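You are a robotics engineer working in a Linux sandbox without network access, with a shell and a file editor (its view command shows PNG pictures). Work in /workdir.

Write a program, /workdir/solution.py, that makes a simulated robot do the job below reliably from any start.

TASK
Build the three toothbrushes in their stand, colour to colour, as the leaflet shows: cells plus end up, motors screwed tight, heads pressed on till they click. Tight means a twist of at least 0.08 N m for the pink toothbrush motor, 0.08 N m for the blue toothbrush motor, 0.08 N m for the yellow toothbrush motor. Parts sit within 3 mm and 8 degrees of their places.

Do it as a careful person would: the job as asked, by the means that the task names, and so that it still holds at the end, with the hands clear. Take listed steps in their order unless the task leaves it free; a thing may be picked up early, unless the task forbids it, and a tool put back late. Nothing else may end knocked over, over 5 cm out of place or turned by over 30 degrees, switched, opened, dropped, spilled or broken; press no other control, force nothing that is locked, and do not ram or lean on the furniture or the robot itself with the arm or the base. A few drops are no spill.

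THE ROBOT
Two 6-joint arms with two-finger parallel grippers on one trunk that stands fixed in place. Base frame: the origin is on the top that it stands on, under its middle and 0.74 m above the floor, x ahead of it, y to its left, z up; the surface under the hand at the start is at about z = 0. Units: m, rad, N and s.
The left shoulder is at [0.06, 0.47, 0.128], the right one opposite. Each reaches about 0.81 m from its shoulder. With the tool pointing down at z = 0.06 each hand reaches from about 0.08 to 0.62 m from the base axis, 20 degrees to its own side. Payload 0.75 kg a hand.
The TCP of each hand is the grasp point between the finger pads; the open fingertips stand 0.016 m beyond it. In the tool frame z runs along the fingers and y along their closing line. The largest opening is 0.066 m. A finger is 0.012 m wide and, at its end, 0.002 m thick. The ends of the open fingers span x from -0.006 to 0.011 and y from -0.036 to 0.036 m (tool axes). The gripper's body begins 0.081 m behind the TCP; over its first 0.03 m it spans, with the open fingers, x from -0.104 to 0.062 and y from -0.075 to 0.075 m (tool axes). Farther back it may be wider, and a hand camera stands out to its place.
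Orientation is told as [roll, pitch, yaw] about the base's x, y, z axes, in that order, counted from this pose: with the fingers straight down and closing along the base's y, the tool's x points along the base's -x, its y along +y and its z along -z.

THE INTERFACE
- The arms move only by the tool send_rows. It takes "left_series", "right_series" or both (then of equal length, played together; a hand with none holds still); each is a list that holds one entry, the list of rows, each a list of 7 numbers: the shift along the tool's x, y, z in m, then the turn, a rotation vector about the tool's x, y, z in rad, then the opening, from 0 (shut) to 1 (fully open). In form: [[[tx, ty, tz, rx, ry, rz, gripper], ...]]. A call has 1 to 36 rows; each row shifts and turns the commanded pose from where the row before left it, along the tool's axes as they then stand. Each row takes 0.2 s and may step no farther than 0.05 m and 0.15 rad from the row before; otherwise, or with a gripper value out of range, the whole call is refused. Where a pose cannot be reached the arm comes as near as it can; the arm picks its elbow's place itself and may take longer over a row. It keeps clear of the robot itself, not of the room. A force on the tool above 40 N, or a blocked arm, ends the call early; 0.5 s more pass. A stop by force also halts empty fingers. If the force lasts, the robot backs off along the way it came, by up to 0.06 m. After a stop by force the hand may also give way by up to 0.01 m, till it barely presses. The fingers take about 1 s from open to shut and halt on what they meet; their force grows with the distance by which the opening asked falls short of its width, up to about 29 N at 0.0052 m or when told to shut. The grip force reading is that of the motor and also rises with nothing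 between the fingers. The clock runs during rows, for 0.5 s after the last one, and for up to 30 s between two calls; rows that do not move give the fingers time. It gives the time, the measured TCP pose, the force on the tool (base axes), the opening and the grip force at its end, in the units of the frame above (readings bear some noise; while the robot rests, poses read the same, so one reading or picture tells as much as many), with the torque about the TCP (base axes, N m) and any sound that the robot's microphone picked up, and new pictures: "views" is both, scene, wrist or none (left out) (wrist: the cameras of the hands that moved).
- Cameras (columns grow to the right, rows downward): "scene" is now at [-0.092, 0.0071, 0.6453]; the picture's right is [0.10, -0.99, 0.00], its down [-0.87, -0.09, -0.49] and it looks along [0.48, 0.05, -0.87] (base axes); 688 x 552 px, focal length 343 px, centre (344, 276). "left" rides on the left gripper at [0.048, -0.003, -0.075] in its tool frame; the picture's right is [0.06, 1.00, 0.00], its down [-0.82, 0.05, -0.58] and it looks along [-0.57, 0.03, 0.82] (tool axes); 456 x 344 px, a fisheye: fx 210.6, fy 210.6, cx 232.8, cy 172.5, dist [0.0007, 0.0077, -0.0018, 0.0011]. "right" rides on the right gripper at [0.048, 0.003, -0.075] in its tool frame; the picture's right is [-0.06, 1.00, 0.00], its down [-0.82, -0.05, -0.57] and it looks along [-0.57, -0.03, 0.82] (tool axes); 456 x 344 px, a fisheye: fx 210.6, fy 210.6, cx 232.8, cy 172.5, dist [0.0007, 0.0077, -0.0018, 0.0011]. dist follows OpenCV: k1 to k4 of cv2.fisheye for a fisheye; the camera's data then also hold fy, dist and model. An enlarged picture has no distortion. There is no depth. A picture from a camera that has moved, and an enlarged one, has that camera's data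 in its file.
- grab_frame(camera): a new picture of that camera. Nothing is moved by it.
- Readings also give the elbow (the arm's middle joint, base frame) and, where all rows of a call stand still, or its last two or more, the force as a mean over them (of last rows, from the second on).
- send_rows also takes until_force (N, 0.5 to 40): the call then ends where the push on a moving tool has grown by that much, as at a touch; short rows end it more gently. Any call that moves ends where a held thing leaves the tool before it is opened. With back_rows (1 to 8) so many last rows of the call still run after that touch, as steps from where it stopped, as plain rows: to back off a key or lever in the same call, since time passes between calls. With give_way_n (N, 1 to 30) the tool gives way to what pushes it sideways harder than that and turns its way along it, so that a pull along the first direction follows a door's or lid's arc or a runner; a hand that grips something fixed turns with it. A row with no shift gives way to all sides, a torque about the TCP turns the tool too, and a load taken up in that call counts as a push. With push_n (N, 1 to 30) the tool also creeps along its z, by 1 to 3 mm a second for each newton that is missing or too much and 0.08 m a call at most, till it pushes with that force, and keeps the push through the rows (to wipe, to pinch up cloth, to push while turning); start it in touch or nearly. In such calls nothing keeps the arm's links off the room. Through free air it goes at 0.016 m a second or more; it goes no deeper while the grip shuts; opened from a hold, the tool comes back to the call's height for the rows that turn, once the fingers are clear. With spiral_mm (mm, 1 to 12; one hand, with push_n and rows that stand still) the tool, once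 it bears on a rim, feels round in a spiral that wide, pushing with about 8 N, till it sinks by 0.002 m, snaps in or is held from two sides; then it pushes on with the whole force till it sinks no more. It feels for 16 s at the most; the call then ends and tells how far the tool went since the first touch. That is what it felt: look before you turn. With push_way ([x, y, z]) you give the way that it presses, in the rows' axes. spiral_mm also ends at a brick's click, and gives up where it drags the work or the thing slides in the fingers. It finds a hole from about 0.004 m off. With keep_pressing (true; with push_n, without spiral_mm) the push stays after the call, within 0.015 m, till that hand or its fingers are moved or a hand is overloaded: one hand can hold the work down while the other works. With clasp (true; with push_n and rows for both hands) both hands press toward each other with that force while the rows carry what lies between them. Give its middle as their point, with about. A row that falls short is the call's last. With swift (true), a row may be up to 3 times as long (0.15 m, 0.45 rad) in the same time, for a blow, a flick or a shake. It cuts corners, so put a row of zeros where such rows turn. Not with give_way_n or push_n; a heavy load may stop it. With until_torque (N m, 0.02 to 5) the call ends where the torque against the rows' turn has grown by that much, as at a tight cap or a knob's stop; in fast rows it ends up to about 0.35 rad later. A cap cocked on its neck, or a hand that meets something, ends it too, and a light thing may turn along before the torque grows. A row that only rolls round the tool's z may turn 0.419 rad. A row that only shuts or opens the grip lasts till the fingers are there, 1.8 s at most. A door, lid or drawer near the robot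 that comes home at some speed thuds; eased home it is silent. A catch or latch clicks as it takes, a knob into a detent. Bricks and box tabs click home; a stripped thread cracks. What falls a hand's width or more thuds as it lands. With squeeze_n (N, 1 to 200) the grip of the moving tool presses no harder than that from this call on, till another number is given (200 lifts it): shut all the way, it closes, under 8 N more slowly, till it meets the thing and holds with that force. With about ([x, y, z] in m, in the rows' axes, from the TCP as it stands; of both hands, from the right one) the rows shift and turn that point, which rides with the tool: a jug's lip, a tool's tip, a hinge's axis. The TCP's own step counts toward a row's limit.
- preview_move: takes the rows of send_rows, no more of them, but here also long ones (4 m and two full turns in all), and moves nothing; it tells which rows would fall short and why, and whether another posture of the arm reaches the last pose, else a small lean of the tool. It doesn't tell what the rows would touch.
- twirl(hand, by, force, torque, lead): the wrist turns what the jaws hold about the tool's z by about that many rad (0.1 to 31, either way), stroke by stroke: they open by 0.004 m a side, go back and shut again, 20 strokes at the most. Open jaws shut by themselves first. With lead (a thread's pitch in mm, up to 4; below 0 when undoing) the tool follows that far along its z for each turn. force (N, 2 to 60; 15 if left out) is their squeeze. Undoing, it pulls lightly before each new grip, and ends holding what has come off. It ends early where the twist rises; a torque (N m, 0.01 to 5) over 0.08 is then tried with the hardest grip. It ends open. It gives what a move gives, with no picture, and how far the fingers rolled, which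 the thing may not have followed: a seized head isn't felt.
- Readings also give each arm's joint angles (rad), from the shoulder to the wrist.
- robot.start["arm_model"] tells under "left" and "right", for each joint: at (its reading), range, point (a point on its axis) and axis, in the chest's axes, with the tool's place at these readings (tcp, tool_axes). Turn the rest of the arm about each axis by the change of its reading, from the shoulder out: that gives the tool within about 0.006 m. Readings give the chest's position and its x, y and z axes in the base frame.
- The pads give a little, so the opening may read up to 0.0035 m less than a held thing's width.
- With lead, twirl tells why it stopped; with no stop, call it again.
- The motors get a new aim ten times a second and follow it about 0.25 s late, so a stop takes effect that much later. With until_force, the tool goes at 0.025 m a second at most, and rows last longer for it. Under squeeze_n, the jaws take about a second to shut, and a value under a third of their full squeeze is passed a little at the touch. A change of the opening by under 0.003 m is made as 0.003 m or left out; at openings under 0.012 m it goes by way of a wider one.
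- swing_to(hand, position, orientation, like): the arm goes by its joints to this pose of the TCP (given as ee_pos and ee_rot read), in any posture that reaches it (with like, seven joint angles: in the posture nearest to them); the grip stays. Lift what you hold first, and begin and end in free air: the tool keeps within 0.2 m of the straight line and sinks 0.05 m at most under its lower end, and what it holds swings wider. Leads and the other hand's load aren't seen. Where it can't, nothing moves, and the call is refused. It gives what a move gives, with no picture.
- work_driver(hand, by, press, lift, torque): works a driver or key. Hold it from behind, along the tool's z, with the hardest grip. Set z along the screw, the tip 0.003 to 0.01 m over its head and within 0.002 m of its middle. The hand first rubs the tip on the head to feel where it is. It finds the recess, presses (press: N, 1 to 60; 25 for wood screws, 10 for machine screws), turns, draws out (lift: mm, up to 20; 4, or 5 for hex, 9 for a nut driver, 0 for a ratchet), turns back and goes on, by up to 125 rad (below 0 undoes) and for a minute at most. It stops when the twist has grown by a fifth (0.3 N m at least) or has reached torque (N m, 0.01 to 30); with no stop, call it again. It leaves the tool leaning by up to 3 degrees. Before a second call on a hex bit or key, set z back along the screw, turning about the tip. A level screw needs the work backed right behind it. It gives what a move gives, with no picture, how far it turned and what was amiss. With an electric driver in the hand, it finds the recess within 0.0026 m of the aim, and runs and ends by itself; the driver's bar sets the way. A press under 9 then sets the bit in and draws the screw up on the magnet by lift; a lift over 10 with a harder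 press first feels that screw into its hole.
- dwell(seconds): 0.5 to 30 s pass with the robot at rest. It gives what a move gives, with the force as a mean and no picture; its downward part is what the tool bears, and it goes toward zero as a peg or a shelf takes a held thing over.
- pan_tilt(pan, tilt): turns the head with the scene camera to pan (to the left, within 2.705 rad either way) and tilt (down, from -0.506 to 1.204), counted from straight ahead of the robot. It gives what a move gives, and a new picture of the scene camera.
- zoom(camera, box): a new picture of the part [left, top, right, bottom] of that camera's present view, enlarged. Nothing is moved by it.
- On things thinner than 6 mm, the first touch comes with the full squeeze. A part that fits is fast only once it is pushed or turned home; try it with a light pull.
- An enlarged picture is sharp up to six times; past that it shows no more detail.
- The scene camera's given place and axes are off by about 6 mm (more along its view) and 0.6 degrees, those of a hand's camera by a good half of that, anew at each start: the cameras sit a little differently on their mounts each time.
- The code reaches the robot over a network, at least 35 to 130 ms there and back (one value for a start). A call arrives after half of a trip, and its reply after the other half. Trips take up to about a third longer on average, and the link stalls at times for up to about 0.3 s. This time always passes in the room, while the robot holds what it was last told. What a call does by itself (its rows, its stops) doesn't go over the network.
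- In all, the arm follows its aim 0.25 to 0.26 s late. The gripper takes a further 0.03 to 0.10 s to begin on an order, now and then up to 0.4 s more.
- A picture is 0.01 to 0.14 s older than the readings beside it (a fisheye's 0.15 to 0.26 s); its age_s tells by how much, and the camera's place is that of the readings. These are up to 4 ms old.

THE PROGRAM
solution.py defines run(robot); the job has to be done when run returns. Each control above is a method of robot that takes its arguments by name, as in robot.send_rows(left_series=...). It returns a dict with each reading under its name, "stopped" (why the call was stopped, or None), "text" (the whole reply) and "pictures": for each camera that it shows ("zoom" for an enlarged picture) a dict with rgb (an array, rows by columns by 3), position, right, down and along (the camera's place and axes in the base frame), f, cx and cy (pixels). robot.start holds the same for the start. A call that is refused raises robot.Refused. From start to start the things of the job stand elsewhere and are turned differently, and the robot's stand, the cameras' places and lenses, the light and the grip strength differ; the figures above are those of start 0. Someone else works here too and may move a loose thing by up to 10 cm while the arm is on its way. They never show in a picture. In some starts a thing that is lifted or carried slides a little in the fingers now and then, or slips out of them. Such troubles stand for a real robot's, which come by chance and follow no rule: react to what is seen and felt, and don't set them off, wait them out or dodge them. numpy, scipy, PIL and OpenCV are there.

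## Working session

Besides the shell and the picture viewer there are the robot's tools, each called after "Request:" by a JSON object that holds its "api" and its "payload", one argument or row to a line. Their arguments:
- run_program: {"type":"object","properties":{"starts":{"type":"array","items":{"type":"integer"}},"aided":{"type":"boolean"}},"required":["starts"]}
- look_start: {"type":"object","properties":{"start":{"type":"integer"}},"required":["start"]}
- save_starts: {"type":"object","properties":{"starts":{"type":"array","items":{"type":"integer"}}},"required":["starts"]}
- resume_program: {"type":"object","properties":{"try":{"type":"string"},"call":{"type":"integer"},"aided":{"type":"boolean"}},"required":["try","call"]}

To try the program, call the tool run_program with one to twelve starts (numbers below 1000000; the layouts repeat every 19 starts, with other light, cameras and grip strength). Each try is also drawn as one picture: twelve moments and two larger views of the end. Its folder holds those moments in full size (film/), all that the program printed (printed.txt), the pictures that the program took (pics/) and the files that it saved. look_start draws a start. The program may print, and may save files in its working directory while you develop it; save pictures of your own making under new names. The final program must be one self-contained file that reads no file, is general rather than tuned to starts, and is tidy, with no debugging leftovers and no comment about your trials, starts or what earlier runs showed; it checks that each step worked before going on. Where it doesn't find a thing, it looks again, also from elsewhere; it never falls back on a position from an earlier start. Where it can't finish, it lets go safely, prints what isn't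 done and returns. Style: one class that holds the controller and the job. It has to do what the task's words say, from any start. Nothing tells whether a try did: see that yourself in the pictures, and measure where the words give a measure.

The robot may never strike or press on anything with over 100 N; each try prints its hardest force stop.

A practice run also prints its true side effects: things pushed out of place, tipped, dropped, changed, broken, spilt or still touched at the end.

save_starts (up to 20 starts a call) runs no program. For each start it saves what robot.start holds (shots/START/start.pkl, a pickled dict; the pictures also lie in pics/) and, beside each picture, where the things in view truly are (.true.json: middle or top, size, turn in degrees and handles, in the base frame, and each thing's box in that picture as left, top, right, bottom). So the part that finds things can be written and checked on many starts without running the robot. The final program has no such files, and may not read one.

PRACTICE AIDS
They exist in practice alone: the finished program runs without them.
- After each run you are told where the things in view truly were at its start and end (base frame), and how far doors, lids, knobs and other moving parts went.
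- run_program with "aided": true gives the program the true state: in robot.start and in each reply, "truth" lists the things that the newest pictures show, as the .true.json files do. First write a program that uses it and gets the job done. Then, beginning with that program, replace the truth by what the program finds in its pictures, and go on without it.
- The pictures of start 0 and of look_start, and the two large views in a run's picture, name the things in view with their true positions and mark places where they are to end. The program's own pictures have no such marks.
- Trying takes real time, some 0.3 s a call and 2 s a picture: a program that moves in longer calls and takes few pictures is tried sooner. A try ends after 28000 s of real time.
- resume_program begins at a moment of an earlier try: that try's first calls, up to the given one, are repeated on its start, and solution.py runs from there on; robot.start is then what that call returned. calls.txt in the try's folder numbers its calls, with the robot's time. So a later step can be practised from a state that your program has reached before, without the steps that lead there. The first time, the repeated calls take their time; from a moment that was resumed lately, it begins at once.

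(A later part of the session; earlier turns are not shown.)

```bash
cd /workdir; cat src/d_arm.py src/e_plan.py
```

```text
# ---------------------------------------------------------------------------------------------------------------------
# The arms. Joint angles come in two kinds: as read from the motors, and true, with the estimated errors added.

TOOL_DOWN = np.diag([-1.0, 1.0, -1.0])
JOINTS = [0, 1, 3, 4, 5, 6]
JOINT_PLAY = np.array([0.0028, 0.012, 0.0055, 0.0025, 0.0028, 0.0025])
BASE, OFFSETS, SAG, EYE, LOCAL = slice(0, 6), slice(6, 12), slice(12, 16), slice(16, 22), slice(22, 28)
ERROR_SPREAD = np.array([0.012, 0.012, 0.004, 0.010, 0.014, 0.030, 0.008, 0.008, 0.010, 0.040, 0.025, 0.035,
                         0.002, 0.003, 0.006, 0.006, 0.004, 0.004, 0.005, 0.004, 0.004, 0.004,
                         0.0008, 0.0008, 0.001, 0.002, 0.002, 0.002])


def tool_reading(reply, name):
    turn = Rotation.from_euler('xyz', reply[name + '_ee_rot']).as_matrix()
    return frame(reply[name + '_ee_pos'], turn @ TOOL_DOWN)


def make_arm(start, name):
    model = start['arm_model'][name]
    points, tcp = np.array(model['point'])[JOINTS], np.array(model['tcp'])
    angles, side = np.array(model['at'])[JOINTS], -np.sign(model['axis'][0][2])
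    upper = points[2] - points[1]
    heading = rotation(-side * angles[0] * Z) @ X
    return Record(name=name, side=side, limits=np.array(model['range'])[JOINTS],
                  shoulder=points[1] + start['chest position'], lean=np.arctan2(upper @ heading, upper[2]) - angles[1],
                  lengths=(norm(upper), norm(points[4] - points[2]), norm(tcp - points[4])),
                  eye=inverse(tool_reading(start, name)) @ told_pose(start['pictures'][name]),
                  base=np.eye(4), errors=np.zeros(len(ERROR_SPREAD)), spread=np.diag(ERROR_SPREAD ** 2), sighted=None,
                  read=None, aim=None, way=np.zeros(6), droop=np.zeros(6), grip=1.0, opening=None, load=None)


def turns(axis, angles):
    skew = cross(np.eye(3), axis)
    angles = np.asarray(angles)[..., None, None]
    return np.eye(3) + np.sin(angles) * skew + (1 - np.cos(angles)) * (skew @ skew)


def links(arm, joints):
    """Elbow, wrist, tool pose and the joints' gravity loads in the base frame, for any number of joint vectors."""
    q = np.moveaxis(joints, -1, 0)
    spin = -arm.side * Z
    waist = turns(spin, q[0])
    upper = (waist @ turns(Y, q[1] + arm.lean))[..., 2] * arm.lengths[0]
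    forearm = waist @ turns(Y, q[1] + q[2]) @ turns(spin, q[3])
    axes = forearm @ turns(Y, q[4]) @ turns(spin, q[5])
    fore, hand = forearm[..., 2] * arm.lengths[1], axes[..., 2] * arm.lengths[2]
    tool = np.zeros(q.shape[1:] + (4, 4))
    tool[..., :3, :3], tool[..., :3, 3], tool[..., 3, 3] = axes, arm.shoulder + upper + fore + hand, 1
    moments = (20 * upper + 12.5 * fore + 4.4 * hand, 12.5 * fore + 4.4 * hand, 4.4 * hand, 4.4 * hand)
    hinges = (waist[..., 1], waist[..., 1], forearm @ spin, forearm[..., 1])
    loads = np.stack([np.sum(hinge * cross(moment, -Z), axis=-1) for hinge, moment in zip(hinges, moments)], axis=-1)
    return Record(elbow=arm.shoulder + upper, wrist=arm.shoulder + upper + fore, tool=tool, loads=loads)


def solve_joints(arm, tools):
    """The joint angles, elbow up, for any number of tool poses in the base frame; out of reach the arm is straight."""
    upper, fore, hand = arm.lengths
    wrist = tools[..., :3, 3] - tools[..., :3, 2] * hand - arm.shoulder
    heading, distance = np.arctan2(wrist[..., 1], wrist[..., 0]), norm(wrist)
    pitch = np.arctan2(norm(wrist[..., :2]), wrist[..., 2])

    def corner(near, far):
        return np.arccos(np.clip((near ** 2 + distance ** 2 - far ** 2) / (2 * near * distance), -1, 1))
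    shoulder, forearm = pitch - corner(upper, fore) - arm.lean, pitch + corner(fore, upper)
    rest = np.swapaxes(turns(Z, heading) @ turns(Y, forearm), -1, -2) @ tools[..., :3, :3]
    return np.stack([-arm.side * heading, shoulder, forearm - shoulder,
                     -arm.side * np.arctan2(rest[..., 1, 2], rest[..., 0, 2]),
                     np.arccos(np.clip(rest[..., 2, 2], -1, 1)),
                     -arm.side * np.arctan2(rest[..., 2, 1], -rest[..., 2, 0])], axis=-1)


def joint_errors(arm, joints, errors):
    sag = links(arm, joints).loads * errors[SAG]
    return errors[OFFSETS] + errors[LOCAL] + np.pad(sag, [(0, 0)] * (sag.ndim - 1) + [(1, 1)])


def base_pose(arm, errors):
    """Where the base frame lies in the world, as far as this arm is concerned."""
    return nudged(arm.base @ frame(arm.shoulder), errors[BASE]) @ frame(-arm.shoulder)


def true_joints(arm):
    return arm.read + joint_errors(arm, arm.read, arm.errors)


def read_joints(arm, joints):
    """What the motors read when the joints truly stand at these angles."""
    return joints - joint_errors(arm, joints - joint_errors(arm, joints, arm.errors), arm.errors)


def tool_pose(arm, joints=None):
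    return base_pose(arm, arm.errors) @ links(arm, true_joints(arm) if joints is None else joints).tool


def joints_for(arm, tools):
    return solve_joints(arm, inverse(base_pose(arm, arm.errors)) @ tools)


def eye_pose(arm, errors):
    """The hand camera's pose in the tool frame."""
    return nudged(arm.eye, errors[EYE])


def camera_pose(arm, errors):
    tool = links(arm, arm.read + joint_errors(arm, arm.read, errors)).tool
    return base_pose(arm, errors) @ tool @ eye_pose(arm, errors)


def forget_local_errors(arm):
    """The part of the joint errors that no rule explains fades as the arm moves away from its last sighting."""
    kept = 0.0 if arm.sighted is None else np.exp(-norm(arm.read - arm.sighted) / 1.5)
    fade = np.ones(len(arm.errors))
    fade[LOCAL] = kept
    arm.errors = arm.errors * fade
    arm.spread = arm.spread * np.outer(fade, fade) + np.diag((1 - fade ** 2) * ERROR_SPREAD ** 2)
    arm.sighted = arm.read


def error_slopes(arm, seen_pose):
    """How the pose seen_pose(errors) changes with each of the arm's errors."""
    now = seen_pose(arm.errors)
    steps = np.eye(len(arm.errors)) * 1e-6
    return np.column_stack([offset(seen_pose(arm.errors + step), now) / 1e-6 for step in steps])


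def learn_errors(arm, slopes, found, information):
    """Kalman update of the arm's errors from a pose that was found this step away from where it was expected."""
    gain = arm.spread @ slopes.T @ np.linalg.solve(np.eye(6) + information @ slopes @ arm.spread @ slopes.T, information)
    arm.errors = arm.errors + gain @ found
    arm.spread = arm.spread - gain @ slopes @ arm.spread
    arm.spread = (arm.spread + arm.spread.T) / 2


# ---------------------------------------------------------------------------------------------------------------------
# The hand, what it must keep clear of, and the choice of grasps and ways

FULL_OPENING, FINGERTIP, PAD_X = 0.066, 0.0152, 0.0034
ELBOW_ROOM = 0.05


def finger_section(z):
    """The spans of a finger along the tool's x and, counted from half the opening, along its y."""
    back = FINGERTIP - z
    return (-0.0016 - 0.354 * back, 0.0084 + 0.198 * back), (0.099 * back, min(0.0015 + 0.473 * back, 0.040))


def finger_shapes(opening, up_to=-0.081):
    corners = np.vstack([rectangle(*finger_section(z), z) for z in (FINGERTIP, up_to)]) + opening / 2 * Y
    return [solid(corners * [1, side, 1], BLACK) for side in (1, -1)]


def hand_balls(opening):
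    """Balls that fill the hand, with a margin that grows away from the fingertips; rows of centre and radius."""
    balls = []
    for z in (0.0148, 0.011, 0.006, 0.0, -0.008, -0.018, -0.030, -0.045, -0.063):
        (x0, x1), (y0, y1) = finger_section(z)
        radius = (y1 - y0) / 2
        balls += [(x, side * (opening / 2 + y0 + radius), z, radius + 0.06 * (FINGERTIP - z))
                  for x in np.linspace(x0 + 0.7 * radius, x1 - 0.7 * radius, 3) for side in (1, -1)]
    balls += [(x, y, -0.096, 0.021) for x in (-0.027, 0, 0.027) for y in np.linspace(-0.063, 0.063, 6)]
    balls += [(0.050, 0, -0.077, 0.021), (-0.052, 0, -0.120, 0.028), (0, 0, -0.14, 0.045), (0, 0, -0.2, 0.05)]
    balls += [(x, y, z, 0.021) for x, z in ((-0.072, -0.104), (-0.090, -0.098), (-0.088, -0.118)) for y in (-0.01, 0.01)]
    return np.array(balls)


def load_balls(part, held):
    """Balls that fill a part which is held at this pose in the tool frame."""
    balls = [(*apply(held, z * Z), radius) for radius, low, high in part.form.bulk
             for z in np.linspace(low + 0.6 * radius, high - 0.6 * radius, 2 + int((high - low) / radius))]
    return np.array(balls)


def prism(pose, half, corner=0.0):
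    """An obstacle: a box whose upright edges are rounded by corner."""
    half = np.asarray(half, float)
    return Record(back=inverse(pose), half=half, corner=corner, centre=pose[:3, 3], extent=np.abs(pose[:3, :3]) @ half)


def post(pose, radius, low, high):
    return prism(pose @ frame((low + high) / 2 * Z), (radius, radius, (high - low) / 2), radius)


def part_obstacles(part):
    return [post(part.pose, *piece) for piece in part.form.bulk]


def board_obstacles():
    obstacles = [prism(frame(), (*BOARD_HALF, BOARD_TOP)), prism(frame(), (0.030, 0.094, STAND_TOP)),
                 prism(frame(), (0.0345, 0.0985, 0.019))]
    for y in HOLDER_Y:
        obstacles += [prism(frame((0.060, y, 0)), (0.015, 0.017, 0.022)), post(frame((-0.030, y, 0)), 0.0115, 0, 0.028),
                      post(frame((0.060, -y, 0)), 0.009, 0, 0.024), post(frame((0, -y, 0)), 0.004, 0, 0.028),
                      post(frame((-0.060, -y, 0)), 0.004, 0, 0.021)]
    return obstacles


def gaps(points, radii, obstacles, most=0.03):
    """How far each ball is from the table and the obstacles, counted up to most."""
    flat, radii = points.reshape(-1, 3), np.broadcast_to(radii, points.shape[:-1]).ravel()
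    gap, under = np.minimum(flat[:, 2] - radii, most), flat[:, 2] - radii - most
    for obstacle in obstacles:
        near = np.flatnonzero(under < obstacle.centre[2] + obstacle.extent[2])
        for axis in (1, 0):
            near = near[np.abs(flat[near, axis] - obstacle.centre[axis]) < obstacle.extent[axis] + radii[near] + most]
        if len(near):
            beyond = np.abs(apply(obstacle.back, flat[near])) - obstacle.half
            corner = beyond[:, :2] + obstacle.corner
            side = norm(np.maximum(corner, 0)) + np.minimum(corner.max(1), 0) - obstacle.corner
            distance = np.hypot(np.maximum(side, 0), np.maximum(beyond[:, 2], 0))
            distance += np.minimum(np.maximum(side, beyond[:, 2]), 0)
            gap[near] = np.minimum(gap[near], distance - radii[near])
    return gap.reshape(points.shape[:-1])


def arm_balls(arm, joints, balls):
    """The centres and radii of the hand's and the forearm's balls in the world, for rows of joint angles."""
    base, parts = base_pose(arm, arm.errors), links(arm, joints)
    hand = balls[:, :3] @ np.swapaxes(parts.tool[:, :3, :3], 1, 2) + parts.tool[:, None, :3, 3]
    forearm = parts.wrist[:, None] + (parts.elbow - parts.wrist)[:, None] * np.linspace(0.2, 1, 5)[:, None]
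    return apply(base, np.concatenate([hand, forearm], axis=1)), np.concatenate([balls[:, 3], np.full(5, 0.05)])


def clearance(arm, joints, balls, obstacles):
    return gaps(*arm_balls(arm, joints, balls), obstacles).min(axis=1)


def slack(arm, joints):
    """How far, in rad, each posture is from a joint's end, a straight elbow or wrist, or an elbow that stands out."""
    low, high = arm.limits[:, 0] + 0.1, arm.limits[:, 1] - 0.1
    low[2], low[4] = arm.lean + 0.25, 0.25
    inside = np.minimum(joints - low, high - joints).min(axis=-1)
    out = -np.sin(joints[..., 1] + arm.lean) * arm.lengths[0] * np.sin(joints[..., 0])
    return np.minimum(inside, (ELBOW_ROOM - out) / arm.lengths[0])


def straight(start, end, step=0.01):
    """Tool poses along the straight way from start to end, both included."""
    change = offset(end, start)
    count = int(np.ceil(max(norm(change[:3]) / step, norm(change[3:]) / (4 * step), 1)))
    return np.array([nudged(start, change * share) for share in np.linspace(0, 1, count + 1)])


def swing(start, end):
    """Joint angles along the even turn of all joints from start to end, both included."""
    return np.linspace(start, end, 2 + int(np.sum(np.abs(end - start) * [50, 50, 40, 20, 20, 12])))


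def raised(arm, joints, height):
    """Joint angles that take the tool straight up, drawing it in or out where the arm needs that."""
    start, shoulder = tool_pose(arm, joints), apply(base_pose(arm, arm.errors), arm.shoulder)
    inward = unit((shoulder - start[:3, 3]) * [1, 1, 0])
    for draw in (0, 0.3, -0.3, 0.7, -0.7):
        way = joints_for(arm, straight(start, shifted(start, height * (Z + draw * inward))))
        if slack(arm, way).min() > min(slack(arm, joints), 0) - 0.05 and np.abs(np.diff(way, axis=0)).max() < 0.3:
            return way
    return joints[None]


def find_way(arm, start, goal, balls, obstacles, rest):
    """The legs of the clearest short way between two postures, or None."""
    ends = clearance(arm, np.array([start, goal]), balls, obstacles)
    heights = tool_pose(arm, np.array([start, goal]))[:, 2, 3]
    best = Record(legs=None, lack=0.008)
    for via in ([], [rest]):
        for level in (heights.min(), *(heights.max() + np.array([0, 0.03, 0.06, 0.10, 0.15]))):
            up, down = raised(arm, start, max(level - heights[0], 0)), raised(arm, goal, max(level - heights[1], 0))
            stops = [up[-1], *via, down[-1]]
            legs = [up, *(swing(a, b) for a, b in zip(stops, stops[1:])), down[::-1]]
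            way = np.vstack(legs)
            tools = tool_pose(arm, way)[:, :3, 3]
            gone = np.concatenate([[0], np.cumsum(norm(np.diff(tools, axis=0)) + 0.05 * norm(np.diff(way, axis=0)))])
            wanted = np.minimum(np.minimum(ends[0] + 0.15 * gone, ends[1] + 0.15 * (gone[-1] - gone)), 0.018)
            lack = np.max(wanted - clearance(arm, way, balls, obstacles))
            if lack < best.lack:
                best = Record(legs=legs, lack=lack)
            if lack < 0.002:
                return legs
    return best.legs


def grasp_pose(form, height, turn, lean):
    """The tool's pose in the part's frame: the pads close across the part's axis at this height."""
    return frame(height * Z, rotation(turn * Z) @ rotation(lean * Y) @ TOOL_DOWN) @ frame((-PAD_X, 0, -form.depth))


def rate_stations(arm, tools, opening, backoff, lift, obstacles):
    """The cost of working at each of these tool poses, coming along the fingers and going straight up, or reverse."""
    ways = [tools]
    for shift in (-tools[:, :3, 2] * backoff[:, None] / 2, -tools[:, :3, 2] * backoff[:, None], lift * Z):
        ways.append(tools.copy())
        ways[-1][:, :3, 3] += shift
    joints = joints_for(arm, np.array(ways))
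    room = slack(arm, joints).min(axis=0)
    usable = (room > 0) & (np.ptp(joints, axis=0).max(axis=1) < 0.9) & (tools[:, 2, 2] < 0.1)
    clear = np.full(len(tools), -1.0)
    if usable.any():
        points, radii = arm_balls(arm, joints[:, usable].reshape(-1, 6), hand_balls(opening))
        gap = gaps(points, radii, obstacles, 0.012)
        gap[:, :18] += 0.002
        clear[usable] = gap.min(axis=1).reshape(len(ways), -1).min(axis=0)
    tilt = np.arccos(np.clip(-tools[:, 2, 2], -1, 1))
    cost = (tilt ** 2 + 2 * tools[:, 2, 1] ** 2 + ramp(room, 0.35, 0) ** 2 + 2 * ramp(clear, 0.011, 0.002) ** 2
            + 0.03 * joints[0, :, 3] ** 2 + 0.02 * joints[0, :, 5] ** 2)
    return np.where(clear > 0.002, cost, np.inf)


def backoff_for(form, height, lean):
    """How far the tool must draw back along its fingers to be clear of the part."""
    return max(0.04, 0.022 + max(form.length - height, 0) * np.cos(lean))


def plan_transfer(arm, part, goal, turns_at_goal, lift, obstacles, grips=None):
    """The cheapest grasp with which the arm can take the part and set it at the goal, turned by one of the angles."""
    form, best = part.form, None
    here = obstacles + part_obstacles(part)
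    for height, width, turns_at_part in grips or form.grips:
        leans = np.radians(LEANS)
        grasps = np.array([[grasp_pose(form, height, turn, lean) for turn in turns_at_part] for lean in leans])
        backoff = np.array([backoff_for(form, height, lean) for lean in leans])
        take = rate_stations(arm, (part.pose @ grasps).reshape(-1, 4, 4), width + 0.013,
                             np.repeat(backoff, len(turns_at_part)), 0.03, here).reshape(grasps.shape[:2])
        pairs = [(i, j, k) for i, j in np.argwhere(np.isfinite(take)) for k in range(len(turns_at_goal))]
        if not pairs:
            continue
        i, j, k = np.array(pairs).T
        totals = np.round((turns_at_part[j] + turns_at_goal[k]) % (2 * np.pi), 4)
        stations, station = np.unique(np.column_stack([i, totals]), axis=0, return_inverse=True)
        tools = np.array([goal @ grasp_pose(form, height, total, leans[int(n)]) for n, total in stations])
        put = rate_stations(arm, tools, width + 0.008, backoff[stations[:, 0].astype(int)], lift, obstacles)
        cost = take[i, j] + put[station.ravel()]
        n = np.argmin(cost)
        if np.isfinite(cost[n]) and (best is None or cost[n] < best.cost):
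            best = Record(arm=arm, cost=cost[n], grasp=grasps[i[n], j[n]], width=width, backoff=backoff[i[n]], lift=lift,
                          goal=goal @ frame(axes=rotation(turns_at_goal[k[n]] * Z)), lean=leans[i[n]])
    return best
```

```bash
cd /workdir; cat src/g_control.py dev/core.py dev/exp.py dev/exp1.py solution.py dev/lib.py
```

```text
# ---------------------------------------------------------------------------------------------------------------------

class ToothbrushBuilder:
    """Finds the parts, moves the arms and builds the toothbrushes step by step as the leaflet shows."""

    def __init__(self, robot):
        self.robot = robot
        self.arms = [make_arm(robot.start, name) for name in ('left', 'right')]
        self.gains = {name: white_gains(picture['rgb']) for name, picture in robot.start['pictures'].items()}
        self.parts = [make_part(kind, PURPLE if kind == 'cell' else colour) for kind in FORMS for colour in POCKET_Y]
        self.fixtures = board_obstacles()
        self.surroundings = []
        self.note(robot.start)

    # Moving ----------------------------------------------------------------------------------------------------------

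    def note(self, reply):
        for arm in self.arms:
            arm.read = solve_joints(arm, tool_reading(reply, arm.name))
            arm.opening = reply[arm.name + '_opening']
        return reply

    def obstacles(self, arm, without=()):
        """All that this arm must keep clear of: board, parts, surroundings, the camera mast and the other arm."""
        found = self.fixtures + self.surroundings
        found += [post(base_pose(arm, arm.errors), radius, 0, height) for radius, height in ((0.05, 0.03), (0.03, 0.7))]
        for part in self.parts:
            if part.pose is not None and not any(part is other for other in without):
                found += part_obstacles(part)
        other = next(other for other in self.arms if other is not arm)
        return found + [prism(tool_pose(other) @ frame((-0.02, 0, -0.11)), (0.09, 0.08, 0.13), 0.04)]

    def align_aim(self, arm):
        """Gives the arm an absolute aim where it stands, after which its rows can be reckoned exactly."""
        arm.way = np.zeros(6)
        arm.aim = arm.read
        tool = links(arm, arm.aim).tool
        self.note(self.robot.swing_to(hand=arm.name, position=tool[:3, 3].tolist(), orientation=Rotation.from_matrix(
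            tool[:3, :3] @ TOOL_DOWN).as_euler('xyz').tolist()))

    def send(self, arm, rows, **options):
        reply = self.note(self.robot.send_rows(**{arm.name + '_series': [rows]}, **options))
        if reply['stopped']:
            arm.aim = arm.read
        return reply

    def rows_along(self, arm, way, pace):
        """Rows that lead the arm through these true joint angles; each joint's aim runs ahead by its friction's play."""
        way = np.vstack([arm.read, read_joints(arm, way)])
        tools = links(arm, way).tool
        steps = np.array([offset(b, a) for a, b in zip(tools, tools[1:])])
        gone = np.cumsum([0, *np.maximum(norm(steps[:, :3]) / pace, norm(steps[:, 3:]) / min(6 * pace, 0.12)) + 1e-9])
        count = int(np.ceil(gone[-1]))
        marks = np.linspace(0, gone[-1], count + 1)
        if count > 2:
            marks = np.concatenate([[0, marks[1] / 3], marks[1:-1], [marks[-1] - marks[1] / 3, marks[-1]]])
        way = np.column_stack([np.interp(marks, gone, angles) for angles in way.T])
        rows, turned = [], arm.read
        for joints in way[1:]:
            moving = np.abs(joints - turned) > 0.2 * JOINT_PLAY.clip(max=0.003)
            arm.way, turned = np.where(moving, np.sign(joints - turned), arm.way), np.where(moving, joints, turned)
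            aim = joints + arm.droop + JOINT_PLAY * arm.way
            step = offset(inverse(links(arm, arm.aim).tool) @ links(arm, aim).tool, np.eye(4))
            rows.append([*step.tolist(), arm.grip])
            arm.aim = aim
        return rows

    def follow(self, arm, legs, pace=0.035, still=0, touching=False, **options):
        """Moves along the legs, each a sequence of true joint angles; gives the last reply."""
        if arm.aim is None:
            arm.aim = arm.read + arm.droop
        rows, read = [], arm.read
        for leg in legs:
            rows += self.rows_along(arm, leg, pace)
            arm.read = read_joints(arm, leg[-1])
        rows, arm.read = rows + [[0.0] * 6 + [arm.grip]] * still, read
        for first in range(0, len(rows), 36):
            reply = self.send(arm, rows[first:first + 36], **options)
            if reply['stopped']:
                return reply
        if not touching:
            arm.droop = np.clip(arm.aim - arm.read - JOINT_PLAY * arm.way, -0.03, 0.03)
        return reply

    def slide(self, arm, tool, pace=0.015, **options):
        return self.follow(arm, [joints_for(arm, straight(tool_pose(arm), tool)[1:])], pace, **options)

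    def settle(self, arm, tool, point=FINGERTIP * Z, within=0.0005, tries=5):
        """Corrects the arm's rest till this point of the tool is where it should be; gives the miss across."""
        for attempt in range(tries + 1):
            miss = apply(tool_pose(arm), point) - apply(tool, point)
            if attempt == tries or (norm(miss[:2]) < within and abs(miss[2]) < 2 * within):
                return norm(miss[:2])
            self.slide(arm, tool)

    def set_grip(self, arm, opening, **options):
        arm.grip = float(np.clip(opening / FULL_OPENING, 0, 1))
        return self.send(arm, [[0.0] * 6 + [arm.grip]], **options)

    def rest_joints(self, arm):
        """A posture beside the work, from which the hand camera overlooks the arm's own side."""
        axes = rotation(-arm.side * 0.5 * Z) @ TOOL_DOWN
        return solve_joints(arm, frame(arm.shoulder * [1, 1, 0] + [0.17, -arm.side * 0.24, 0.20], axes))

    def travel(self, arm, goal, without=(), still=0):
        """Takes the arm round all obstacles to these true joint angles; tells whether it got there."""
        balls = hand_balls(max(arm.opening, arm.grip * FULL_OPENING))
        if arm.load:
            balls = np.vstack([balls, load_balls(arm.load.part, arm.load.pose)])
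        legs = find_way(arm, true_joints(arm), goal, balls, self.obstacles(arm, without), self.rest_joints(arm))
        if legs is None:
            return False
        legs = [leg for leg in legs if np.abs(leg[-1] - leg[0]).max() > 0.002] or [goal[None]]
        return not self.follow(arm, legs, still=still)['stopped']

    # Seeing ----------------------------------------------------------------------------------------------------------

    def snap(self, arm, centre_on=None):
        """Takes the hand camera's picture and, given points of the world, an enlarged one of them too."""
        picture = self.robot.grab_frame(camera=arm.name)['pictures'][arm.name]
        views = [make_view(picture, self.gains[arm.name], camera_pose(arm, arm.errors))]
        if centre_on is not None:
            pixels = project(views[0], centre_on)
            half = np.clip(np.ptp(pixels, axis=0).max() / 2 + 12, 45, 110)
            middle = np.clip((pixels.min(0) + pixels.max(0)) / 2, half, views[0].size - half)
            box = [int(value) for value in (*(middle - half), *(middle + half))]
            picture = self.robot.zoom(camera=arm.name, box=box)['pictures']['zoom']
            views.append(make_view(picture, self.gains[arm.name], views[0].pose))
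        return views

    def pose_views(self, arm, views):
        hand = [(finger_shapes(arm.opening), tool_pose(arm))]
        for view in views:
            view.pose, view.covers = camera_pose(arm, arm.errors), hand

    def part_covers(self, without=()):
        return [(part.shapes, part.pose) for part in self.parts
                if part.pose is not None and not any(part is other for other in without)]

    def look(self, arm, centre_on=None):
        """Takes pictures with the hand camera and corrects the arm's errors by where the board shows in them."""
        forget_local_errors(arm)
        views = self.snap(arm, centre_on)
        self.pose_views(arm, views)
        expected = views[0].pose
        slopes = error_slopes(arm, lambda errors: expected @ inverse(camera_pose(arm, errors)))
        spread = slopes @ arm.spread @ slopes.T
        reaches = (24, 16, 10, 6, 3) if np.trace(spread[:3, :3]) > 0.005 ** 2 else (8, 4)
        spread = 4 * spread + np.diag([0.001] * 3 + [0.004] * 3) ** 2
        covers = self.part_covers() + ([(arm.load.part.shapes, tool_pose(arm) @ arm.load.pose)] if arm.load else [])
        board = fit(views[:1], BOARD, np.eye(4), spread, reaches, covers)
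        board = fit(views, BOARD, board.pose, spread, (3, 2), covers, 7)
        self.trace('look', arm=arm.name, hits=board.hits, share=board.share, d=offset(board.pose, np.eye(4)) * 1000)
        if board.hits > 40 and board.share > 0.3:
            learn_errors(arm, slopes, offset(board.pose, np.eye(4)), board.information / 2)
            self.pose_views(arm, views)
        return views

    def calibrate_eye(self, arm):
        """Finds where the hand camera sits by the outlines of the fingertips."""
        tips = apply(tool_pose(arm), [(0.02, 0.034, FINGERTIP), (-0.01, -0.034, 0)])
        view = self.snap(arm, tips)[1]
        view.pose = expected = eye_pose(arm, arm.errors)
        shapes = finger_shapes(arm.opening, -0.014)
        for shape in shapes:
            near_tip = shape.ends[:, :, 2].max(axis=1) > 0
            shape.ends, shape.faces = shape.ends[near_tip], shape.faces[near_tip]
        slopes = error_slopes(arm, lambda errors: expected @ inverse(eye_pose(arm, errors)))
        found = fit([view], shapes, np.eye(4), slopes @ arm.spread @ slopes.T, (40, 24, 12, 6, 3, 2))
        self.trace('eye', arm=arm.name, hits=found.hits, share=found.share, d=offset(found.pose, np.eye(4)) * 1000)
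        if found.share > 0.4:
            information = np.linalg.inv(np.linalg.inv(found.information + np.eye(6)) + np.eye(6) * 0.0003 ** 2)
            learn_errors(arm, slopes, offset(found.pose, np.eye(4)), information)
        return found.share > 0.4

    def measure_load(self, arm, views):
        """Finds how the held part sits between the fingers; tells whether it was seen there."""
        tool, load = tool_pose(arm), arm.load
        start = tool @ load.pose
        lever = start[:3, 3] - apply(tool, (PAD_X, 0, FINGERTIP - 0.003))
        axes = np.kron(np.eye(2), tool[:3, :3])
        axes[:3, 3:] = cross(tool[:3, :3].T, lever).T
        spread = axes @ np.diag([0.003, 0.0004, 0.003, 0.015, 0.12, 0.015]) ** 2 @ axes.T
        rolls = [0]
        if len(load.part.form.turns) < len(ALL_ROUND):
            spread[3:, 3:] += np.outer(start[:3, 2], start[:3, 2]) * 0.15 ** 2
            rolls = [0, 0.25, -0.25]
        found = max((fit(views, load.part.shapes, start @ frame(axes=rotation(roll * Z)), spread, (24, 14, 8, 4, 3, 2),
                         spacing=4) for roll in rolls), key=lambda result: result.share)
        self.trace('load', part=load.part.name, hits=found.hits, share=found.share, views=views, shapes=load.part.shapes,
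                   pose=found.pose, d=offset(inverse(tool) @ found.pose, load.pose) * 1000)
        if found.share > 0.4:
            load.pose = inverse(tool) @ found.pose
        return found.share > 0.4

"""dev access to the pieces in src/"""
import glob,sys,os
sys.path.insert(0,'/workdir/dev')
_src=''.join(open(f).read() for f in sorted(glob.glob('/workdir/src/[a-z]_*.py')))
open('/workdir/v/built.py','w').write(_src)
exec(compile(_src,'/workdir/v/built.py','exec'))
np.set_printoptions(precision=2,suppress=True,linewidth=200)
def drawfit(view,shapes,pose,scale=2,im=None,covers=(),colour=(0,255,0),spacing=2):
    if im is None: im=cv2.resize((np.clip(view.rgb,0,1)**0.8*255).astype(np.uint8)[...,::-1],None,fx=scale,fy=scale,interpolation=cv2.INTER_CUBIC).copy()
    rows=outline(view,shapes,pose,covers,spacing)
    for p in (project(view,apply(pose,rows[:,:3]))+0.5)*scale: 
        x,y=int(p[0]),int(p[1])
        if 0<=x<im.shape[1] and 0<=y<im.shape[0]: im[y,x]=colour; im[y,max(x-1,0)]=colour
    return im
def pics(run):
    from lib import load
    L=load(run); fs=sorted(glob.glob(run+'/pics/*.png')); nums=sorted({f.split('/')[-1][:3] for f in fs if '_' in f})
    E=[e for e in L if e[3]['pictures']]
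    return L,[(e,{c:f'{run}/pics/{n}_{c}.png' for c in e[3]['pictures']}) for e,n in zip(E,nums)]
"""aided experiment base"""
from core import *
from lib import Logger
import time,pickle
def truth_pose(t,B):
    c=apply(inverse(B),t['centre']); L=t['size'][2]; kind=t['name'].split()[-1]
    yaw,tilt=np.radians(t['yaw']),np.radians(t['tilt'])
    if t['tilt'] in(0,180): R=rotation(Z*(yaw+np.pi/2))
    else: R=rotation(Z*yaw)@rotation(Y*tilt)
    return frame(c,R)@frame((0.002 if kind=='head' else 0,0,-L/2))
class Exp(ToothbrushBuilder):
    def __init__(s,robot):
        s.log=open('trace.txt','w'); s.t=0; s.npic=0
        super().__init__(Logger(robot))
        hd=[t for t in robot.start['truth'] if 'pink bristled' in t['name']][0]['centre']; s.B=frame((hd[0]+0.002,hd[1]+0.191,0))
        for arm in s.arms: arm.base=inverse(s.B)
        for t in robot.start['truth']:
            kind=t['name'].split()[-1]
            for p in s.parts:
                if p.kind==kind and p.pose is None and (kind=='cell' or t['name'].startswith(COLOUR_NAMES[p.colour])): p.pose=truth_pose(t,s.B); break
        s.surroundings=[prism(frame((0.118,0,0),rotation(Y*0.47))@frame((0.04,0,0.15)),(0.04,0.24,0.15)),post(frame((0.118,-0.421,0)),0.08,0,0.065)]
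    def note(s,reply):
        s.t=reply['t']; s.last=reply
        if reply.get('stopped'): s.trace('STOP',why=reply['stopped'])
        return super().note(reply)
    def trace(s,what,views=None,shapes=None,pose=None,**kw):
        f=lambda v:np.array2string(v,precision=1) if isinstance(v,np.ndarray) else f'{v:.3g}' if isinstance(v,float) else str(v)
        if views:
            s.npic+=1; cv2.imwrite(f'f{s.npic:03d}_{what}.jpg',drawfit(views[-1],shapes,pose,1.5)); kw['pic']=s.npic
        print(f'{s.t:6.1f} #{getattr(s.robot,"_n",0) if hasattr(s,"robot") else 0}',what,' '.join(f'{k}={f(v)}' for k,v in kw.items()),file=s.log,flush=True)
    def send(s,arm,rows,**kw):
        before=arm.read; r=super().send(arm,rows,**kw)
        with open('moves.pkl','ab') as f: pickle.dump((arm.name,before,arm.read,arm.aim,arm.way.copy(),len(rows),kw,links(arm,arm.read).loads,r['stopped']),f)
        return r
    def extra(s,r): return {k:v for k,v in r.items() if not k.startswith(('left_','right_','chest','head')) and k not in('t','text','truth','pictures')}
    def part(s,name): return [p for p in s.parts if p.name==name][0]
import sys; sys.path.insert(0,'/workdir/dev')
from exp import *
def corners(p,pose): return apply(pose,np.vstack([s.points for s in p.shapes]))
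class E(Exp):
    def tr(s,name):
        r=s.robot.grab_frame(camera='scene')
        return [(apply(inverse(s.B),t['centre'])*1000).round().tolist()+[t['yaw'],t['tilt']] for t in r['truth'] if t['name'].split()[-1]==name.split()[-1] and (name[0]=='d' or t['name'][0]==name[0]) and abs(t['centre'][0]-s.B[0,3])<0.02 and abs(t['centre'][1]-s.B[1,3])<0.08]
    def refit(s,p,views,sd):
        f=fit(views,p.shapes,p.pose,np.diag(sd)**2,(16,8,4,3,2),[(BOARD,np.eye(4))]+s.part_covers([p]),4)
        s.trace('refit',views,p.shapes,f.pose,part=p.name,share=f.share,d=offset(f.pose,p.pose)*1000,at=f.pose[:3,3]*1000)
        if f.share>0.35: p.pose=f.pose
    def take(s,p,plan):
        arm=plan.arm; back=frame(-plan.backoff*Z)
        arm.grip=(plan.width+0.013)/FULL_OPENING
        assert s.travel(arm,joints_for(arm,p.pose@plan.grasp@back),still=2)
        views=s.look(arm,corners(p,p.pose)); s.refit(p,views,[.004,.004,.0003,.004,.004,0.05 if p.kind in('handle','head') else 1e-4])
        G=p.pose@plan.grasp
        s.slide(arm,G@back); s.slide(arm,G@frame(-0.004*Z)); s.trace('near',d=offset(tool_pose(arm),G@frame(-0.004*Z))*1000)
        s.slide(arm,G); s.trace('at',d=offset(tool_pose(arm),G)*1000)
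        s.settle(arm,G,within=0.0008); s.trace('settled',d=offset(tool_pose(arm),G)*1000)
        r=s.set_grip(arm,0); s.trace('shut',op=arm.opening*1000,f=r[arm.name+'_gripper_force'],d=offset(tool_pose(arm),G)*1000)
        arm.load=Record(part=p,pose=inverse(tool_pose(arm))@p.pose); p.pose=None
        s.slide(arm,shifted(tool_pose(arm),0.03*Z)); s.trace('lifted',op=arm.opening*1000)
    def put(s,plan,entry,on=None,depth=0.05):
        arm=plan.arm; p=arm.load.part; goal=plan.goal.copy(); goal[2,3]=entry+0.012
        assert s.travel(arm,joints_for(arm,goal@inverse(arm.load.pose)),still=2)
        for k in range(2):
            views=s.look(arm,np.vstack([corners(p,tool_pose(arm)@arm.load.pose),goal[:3,3]-0.025*Z])); s.measure_load(arm,views)
            if on is not None:
                for v in views: v.covers=v.covers+[(p.shapes,tool_pose(arm)@arm.load.pose)]
                s.refit(on,views,[.0005,.0005,.0003,.008,.008,1e-4]); top=apply(on.pose,on.form.length*Z); goal[:2,3]=top[:2]
            s.trace('hover',d=offset(tool_pose(arm)@arm.load.pose,goal)*1000)
            goal[2,3]=entry+0.004; T=goal@inverse(arm.load.pose)
            for j in range(4):
                s.slide(arm,T); d=offset(tool_pose(arm)@arm.load.pose,goal); s.trace('  fix',d=d*1000)
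                if norm(d[:2])<0.0004: break
        for j in range(int(depth/0.004)):
            goal[2,3]-=0.004; 
            r=s.descend(arm,goal@inverse(arm.load.pose),T); T=goal@inverse(arm.load.pose)
            d=offset(tool_pose(arm)@arm.load.pose,goal); s.trace('  down',z=(goal[2,3]+d[2])*1000,d=d*1000,F=np.array(r[arm.name+'_contact_force']),snd=r.get('sound'))
            if d[2]>0.005 or r['stopped']: break
        s.measure_load(arm,s.look(arm,corners(p,tool_pose(arm)@arm.load.pose)))
    def descend(s,arm,T,T0):
        read=arm.read; arm.read=read_joints(arm,joints_for(arm,T0)); rows=s.rows_along(arm,joints_for(arm,T)[None],0.01); arm.read=read
        return s.send(arm,rows)
    def release(s,plan):
        arm=plan.arm; p=arm.load.part; p.pose=tool_pose(arm)@arm.load.pose
        s.slide(arm,tool_pose(arm),touching=True)
        s.set_grip(arm,plan.width+0.008); arm.load=None
        s.slide(arm,tool_pose(arm)@frame(-plan.backoff*Z),still=2)
        s.refit(p,s.look(arm,corners(p,p.pose)),[.001,.001,.006,.02,.02,0.05 if p.kind in('handle','head') else 1e-4]); s.trace('truth',t=s.tr(p.name))
    def plan(s,p,z):
        P=[plan_transfer(a,p,frame((0,-0.062,z)),p.form.turns,0.04,s.obstacles(a,[p])) for a in s.arms]; P=[x for x in P if x]
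        if not P: return None
        plan=min(P,key=lambda x:x.cost); s.trace('PLAN',part=p.name,arm=plan.arm.name,lean=np.degrees(plan.lean),cost=plan.cost)
        for a in s.arms:
            if a is not plan.arm and abs(true_joints(a)-s.rest_joints(a)).max()>0.1: assert s.travel(a,s.rest_joints(a))
        return plan
    def go(s):
        for arm in s.arms: s.align_aim(arm); s.calibrate_eye(arm)
        for arm in s.arms:
            s.follow(arm,[swing(true_joints(arm),s.rest_joints(arm))],still=2); s.look(arm)
        h=s.part('yellow handle'); plan=s.plan(h,0.02); s.take(h,plan); s.put(plan,0.05); s.release(plan)
        c=min([p for p in s.parts if p.kind=='cell' and p.pose is not None],key=lambda p:abs(p.pose[1,3])); top=h.pose[2,3]+0.07
        plan=s.plan(c,top-0.03); s.take(c,plan); s.put(plan,top,h,0.036); s.release(plan)
        m=s.part('yellow motor'); plan=s.plan(m,top); s.take(m,plan); s.put(plan,max(top,c.pose[2,3]+0.05),h,0.04); s.release(plan)
def run(robot):
    E(robot).go()
import sys; sys.path.insert(0,'/workdir/dev')
from exp1 import *
class F(E):
    def put(s,plan,entry,on=None,force=8,spiral=3):
        arm=plan.arm; p=arm.load.part; goal=plan.goal.copy(); goal[2,3]=max(entry,0.107*(p.kind=='motor'))+0.012
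        assert s.travel(arm,joints_for(arm,goal@inverse(arm.load.pose)),still=2)
        views=s.look(arm,np.vstack([corners(p,tool_pose(arm)@arm.load.pose),goal[:3,3]-0.025*Z])); s.measure_load(arm,views)
        if on is not None:
            for v in views: v.covers=v.covers+[(p.shapes,tool_pose(arm)@arm.load.pose)]
            s.refit(on,views,[.0005,.0005,.0003,.008,.008,1e-4]); top=apply(on.pose,on.form.length*Z); goal[:2,3]=top[:2]
        for dz in (0.013*(p.kind=='motor')+0.007,0.003):
            goal[2,3]=entry+dz; s.slide(arm,goal@inverse(arm.load.pose)); s.trace('  fix',d=offset(tool_pose(arm)@arm.load.pose,goal)*1000)
        s.push(arm,goal,force,spiral)
        s.measure_load(arm,s.look(arm,corners(p,tool_pose(arm)@arm.load.pose)))
    def push(s,arm,goal,force,spiral,n=3):
        r=s.send(arm,[[0.]*6+[arm.grip]]*n,push_n=force,push_way=(tool_pose(arm)[:3,:3].T@-Z).tolist(),**({'spiral_mm':spiral} if spiral else {})); arm.aim=None
        P=tool_pose(arm)@arm.load.pose
        s.trace('pushed',z=P[2,3]*1000,d=offset(P,goal)*1000,F=np.array(r[arm.name+'_contact_force']),op=arm.opening*1000,x=s.extra(r))
    def release(s,plan):
        arm=plan.arm; p=arm.load.part; p.pose=tool_pose(arm)@arm.load.pose
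        s.set_grip(arm,plan.width+0.008); arm.load=None; s.trace('opened',d=offset(tool_pose(arm)@inverse(plan.grasp),p.pose)*1000)
        s.slide(arm,tool_pose(arm)@frame(-plan.backoff*Z)); s.align_aim(arm); s.robot.dwell(seconds=0.5)
        s.refit(p,s.look(arm,corners(p,p.pose)),[.001,.001,.006,.02,.02,0.05 if p.kind in('handle','head') else 1e-4]); s.trace('truth',t=s.tr(p.name))
    def screw(s,m):
        arm=s.arms[1]; G=min((m.pose@grasp_pose(m.form,0.028,t,0) for t in ALL_ROUND),key=lambda T:abs(joints_for(arm,T)[5]))
        arm.grip=0.036/FULL_OPENING; assert s.travel(arm,joints_for(arm,G@frame((PAD_X,0,-0.07))),still=2)
        s.refit(m,s.look(arm,corners(m,m.pose)),[.0005,.0005,.002,.02,.02,1e-4])
        G=frame(apply(m.pose,0.028*Z),turn_onto(G[:3,2],-Z)@G[:3,:3])@frame(-0.009*Z); s.slide(arm,G); s.settle(arm,G,tries=2); s.trace('at',d=offset(tool_pose(arm),G)*1000,q=arm.read)
        for k in range(3):
            r=s.note(s.robot.twirl(hand=arm.name,by=6.3,force=15,torque=0.1,lead=2)); arm.aim=None; arm.grip=arm.opening/FULL_OPENING
            s.trace('twirled',d=offset(tool_pose(arm),G)*1000,op=arm.opening*1000,x=s.extra(r),T=np.array(r[arm.name+'_ft_torque'])*1000); s.trace('truth',t=s.tr(m.name))
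        s.slide(arm,tool_pose(arm)@frame(-0.07*Z)); s.align_aim(arm); s.robot.dwell(seconds=0.5)
        s.refit(m,s.look(arm,corners(m,m.pose)),[.001,.001,.006,.02,.02,1e-4])
    def grips(s):
        arm=s.arms[0]; p=s.part('pink handle')
        for ang in (0,15,30,45,-15,90,75,7,-7):
            G=min((p.pose@grasp_pose(p.form,0.05,np.radians(ang)+t,0) for t in HALF_TURNS),key=lambda T:abs(joints_for(arm,T)[5]))
            arm.grip=0.04/FULL_OPENING; assert s.travel(arm,joints_for(arm,G@frame(-0.045*Z)),still=2); g=inverse(p.pose)@G
            s.refit(p,s.look(arm,corners(p,p.pose)),[.002,.002,.0003,.004,.004,0.2]); G=p.pose@g
            s.slide(arm,G); s.settle(arm,G,within=0.0008,tries=2); o=[]
            for sq in (3,200): s.set_grip(arm,0,squeeze_n=sq); s.note(s.robot.dwell(seconds=0.6)); o.append(arm.opening*1000)
            arm.load=Record(part=p,pose=inverse(tool_pose(arm))@p.pose); s.slide(arm,shifted(G,0.006*Z),still=2)
            s.trace('GRIP',ang=ang,o=np.array(o)); s.measure_load(arm,s.look(arm,corners(p,p.pose)))
            s.slide(arm,G); p.pose=tool_pose(arm)@arm.load.pose; p.pose=frame([*p.pose[:2,3],0.014],turn_onto(p.pose[:3,2],Z)@p.pose[:3,:3]); arm.load=None
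            s.set_grip(arm,0.04); s.slide(arm,G@frame(-0.045*Z))
    def go(s):
        for arm in s.arms: s.align_aim(arm); s.calibrate_eye(arm)
        for arm in s.arms:
            s.follow(arm,[swing(true_joints(arm),s.rest_joints(arm))],still=2); s.look(arm)
        if abs(s.part('pink handle').pose[1,3]-0.207)<0.002: return s.grips()
        FORMS['cell'].grips=[(0.044,0.014,ALL_ROUND)]; FORMS['handle'].grips=[(0.05,0.024,np.radians(np.arange(15,360,30)))]
        h=s.part('yellow handle'); plan=s.plan(h,0.026); s.take(h,plan); s.put(plan,0.05); s.release(plan)
        c=min([p for p in s.parts if p.kind=='cell' and p.pose is not None],key=lambda p:abs(p.pose[1,3]))
        plan=s.plan(c,0.062); s.take(c,plan); s.put(plan,0.096,h,6); s.release(plan)
        m=s.part('yellow motor'); plan=s.plan(m,0.092); s.take(m,plan); s.put(plan,0.096,h,8); s.release(plan); s.screw(m)
        r=s.part('yellow ring'); plan=s.plan(r,0.149); s.take(r,plan); s.put(plan,m.pose[2,3]+0.082,m,4); s.release(plan)
        d=s.part('yellow head'); plan=s.plan(d,0.157); s.take(d,plan); s.put(plan,m.pose[2,3]+0.082,m,25); s.release(plan)
def run(robot):
    F(robot).go()
import numpy as np, time, pickle
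from scipy.spatial.transform import Rotation as Rot
np.set_printoptions(precision=4,suppress=True,linewidth=200)
R0=np.diag([-1.,1,-1])
def pose(r,h):
    T=np.eye(4); T[:3,3]=r[h+'_ee_pos']; T[:3,:3]=Rot.from_euler('xyz',r[h+'_ee_rot']).as_matrix()@R0
    return T
def mk(p,yaw=0,tilt=0,side=0):
    T=np.eye(4); T[:3,3]=p
    T[:3,:3]=Rot.from_euler('ZYX',[yaw,tilt,side],degrees=True).as_matrix()@R0
    return T
class Logger:
    def __init__(s,robot):
        s._r=robot; s.start=robot.start; s.Refused=robot.Refused; s._f=open('log.pkl','wb'); s._n=0; s._t0=time.time(); s._p=0
        s._dump('start',{},robot.start)
    def _dump(s,name,kw,r):
        d={k:v for k,v in r.items() if k!='pictures'}
        d['pictures']={c:{k:v for k,v in p.items() if k!='rgb'} for c,p in r.get('pictures',{}).items()}
        if d['pictures']:
            d['pic']=s._p; s._p+=1
        pickle.dump((s._n,name,kw,d,time.time()-s._t0),s._f); s._f.flush()
    def __getattr__(s,name):
        f=getattr(s._r,name)
        def g(**kw):
            s._n+=1
            r=f(**kw); s._dump(name,kw,r); return r
        return g
def load(run):
    out=[]
    with open(run+'/log.pkl','rb') as f:
        while True:
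            try: out.append(pickle.load(f))
            except Exception: break
    return out
class Bot:
    def __init__(s,robot):
        s.r=Logger(robot); s.last=robot.start
        s.cmd={h:pose(s.last,h) for h in('left','right')}; s.grip={'left':1,'right':1}
    def rows(s,h,T,n=None):
        A=s.cmd[h]; d=T[:3,3]-A[:3,3]; w=Rot.from_matrix(A[:3,:3].T@T[:3,:3]).as_rotvec()
        m=int(max(1,np.ceil(np.linalg.norm(d)/0.045),np.ceil(np.linalg.norm(w)/0.145)))
        if n is None: return m
        out=[]
        for i in range(n):
            R=A[:3,:3]@Rot.from_rotvec(w*i/n).as_matrix()
            out.append([*map(float,R.T@d/n),*map(float,w/n),float(s.grip[h])])
        s.cmd[h]=T.copy()
        return out
    def move(s,n=None,kw={},**goal):
        n=n or max(s.rows(h,T) for h,T in goal.items())
        s.last=s.r.send_rows(**{h+'_series':[s.rows(h,T,n)] for h,T in goal.items()},**kw)
        return s.last
```

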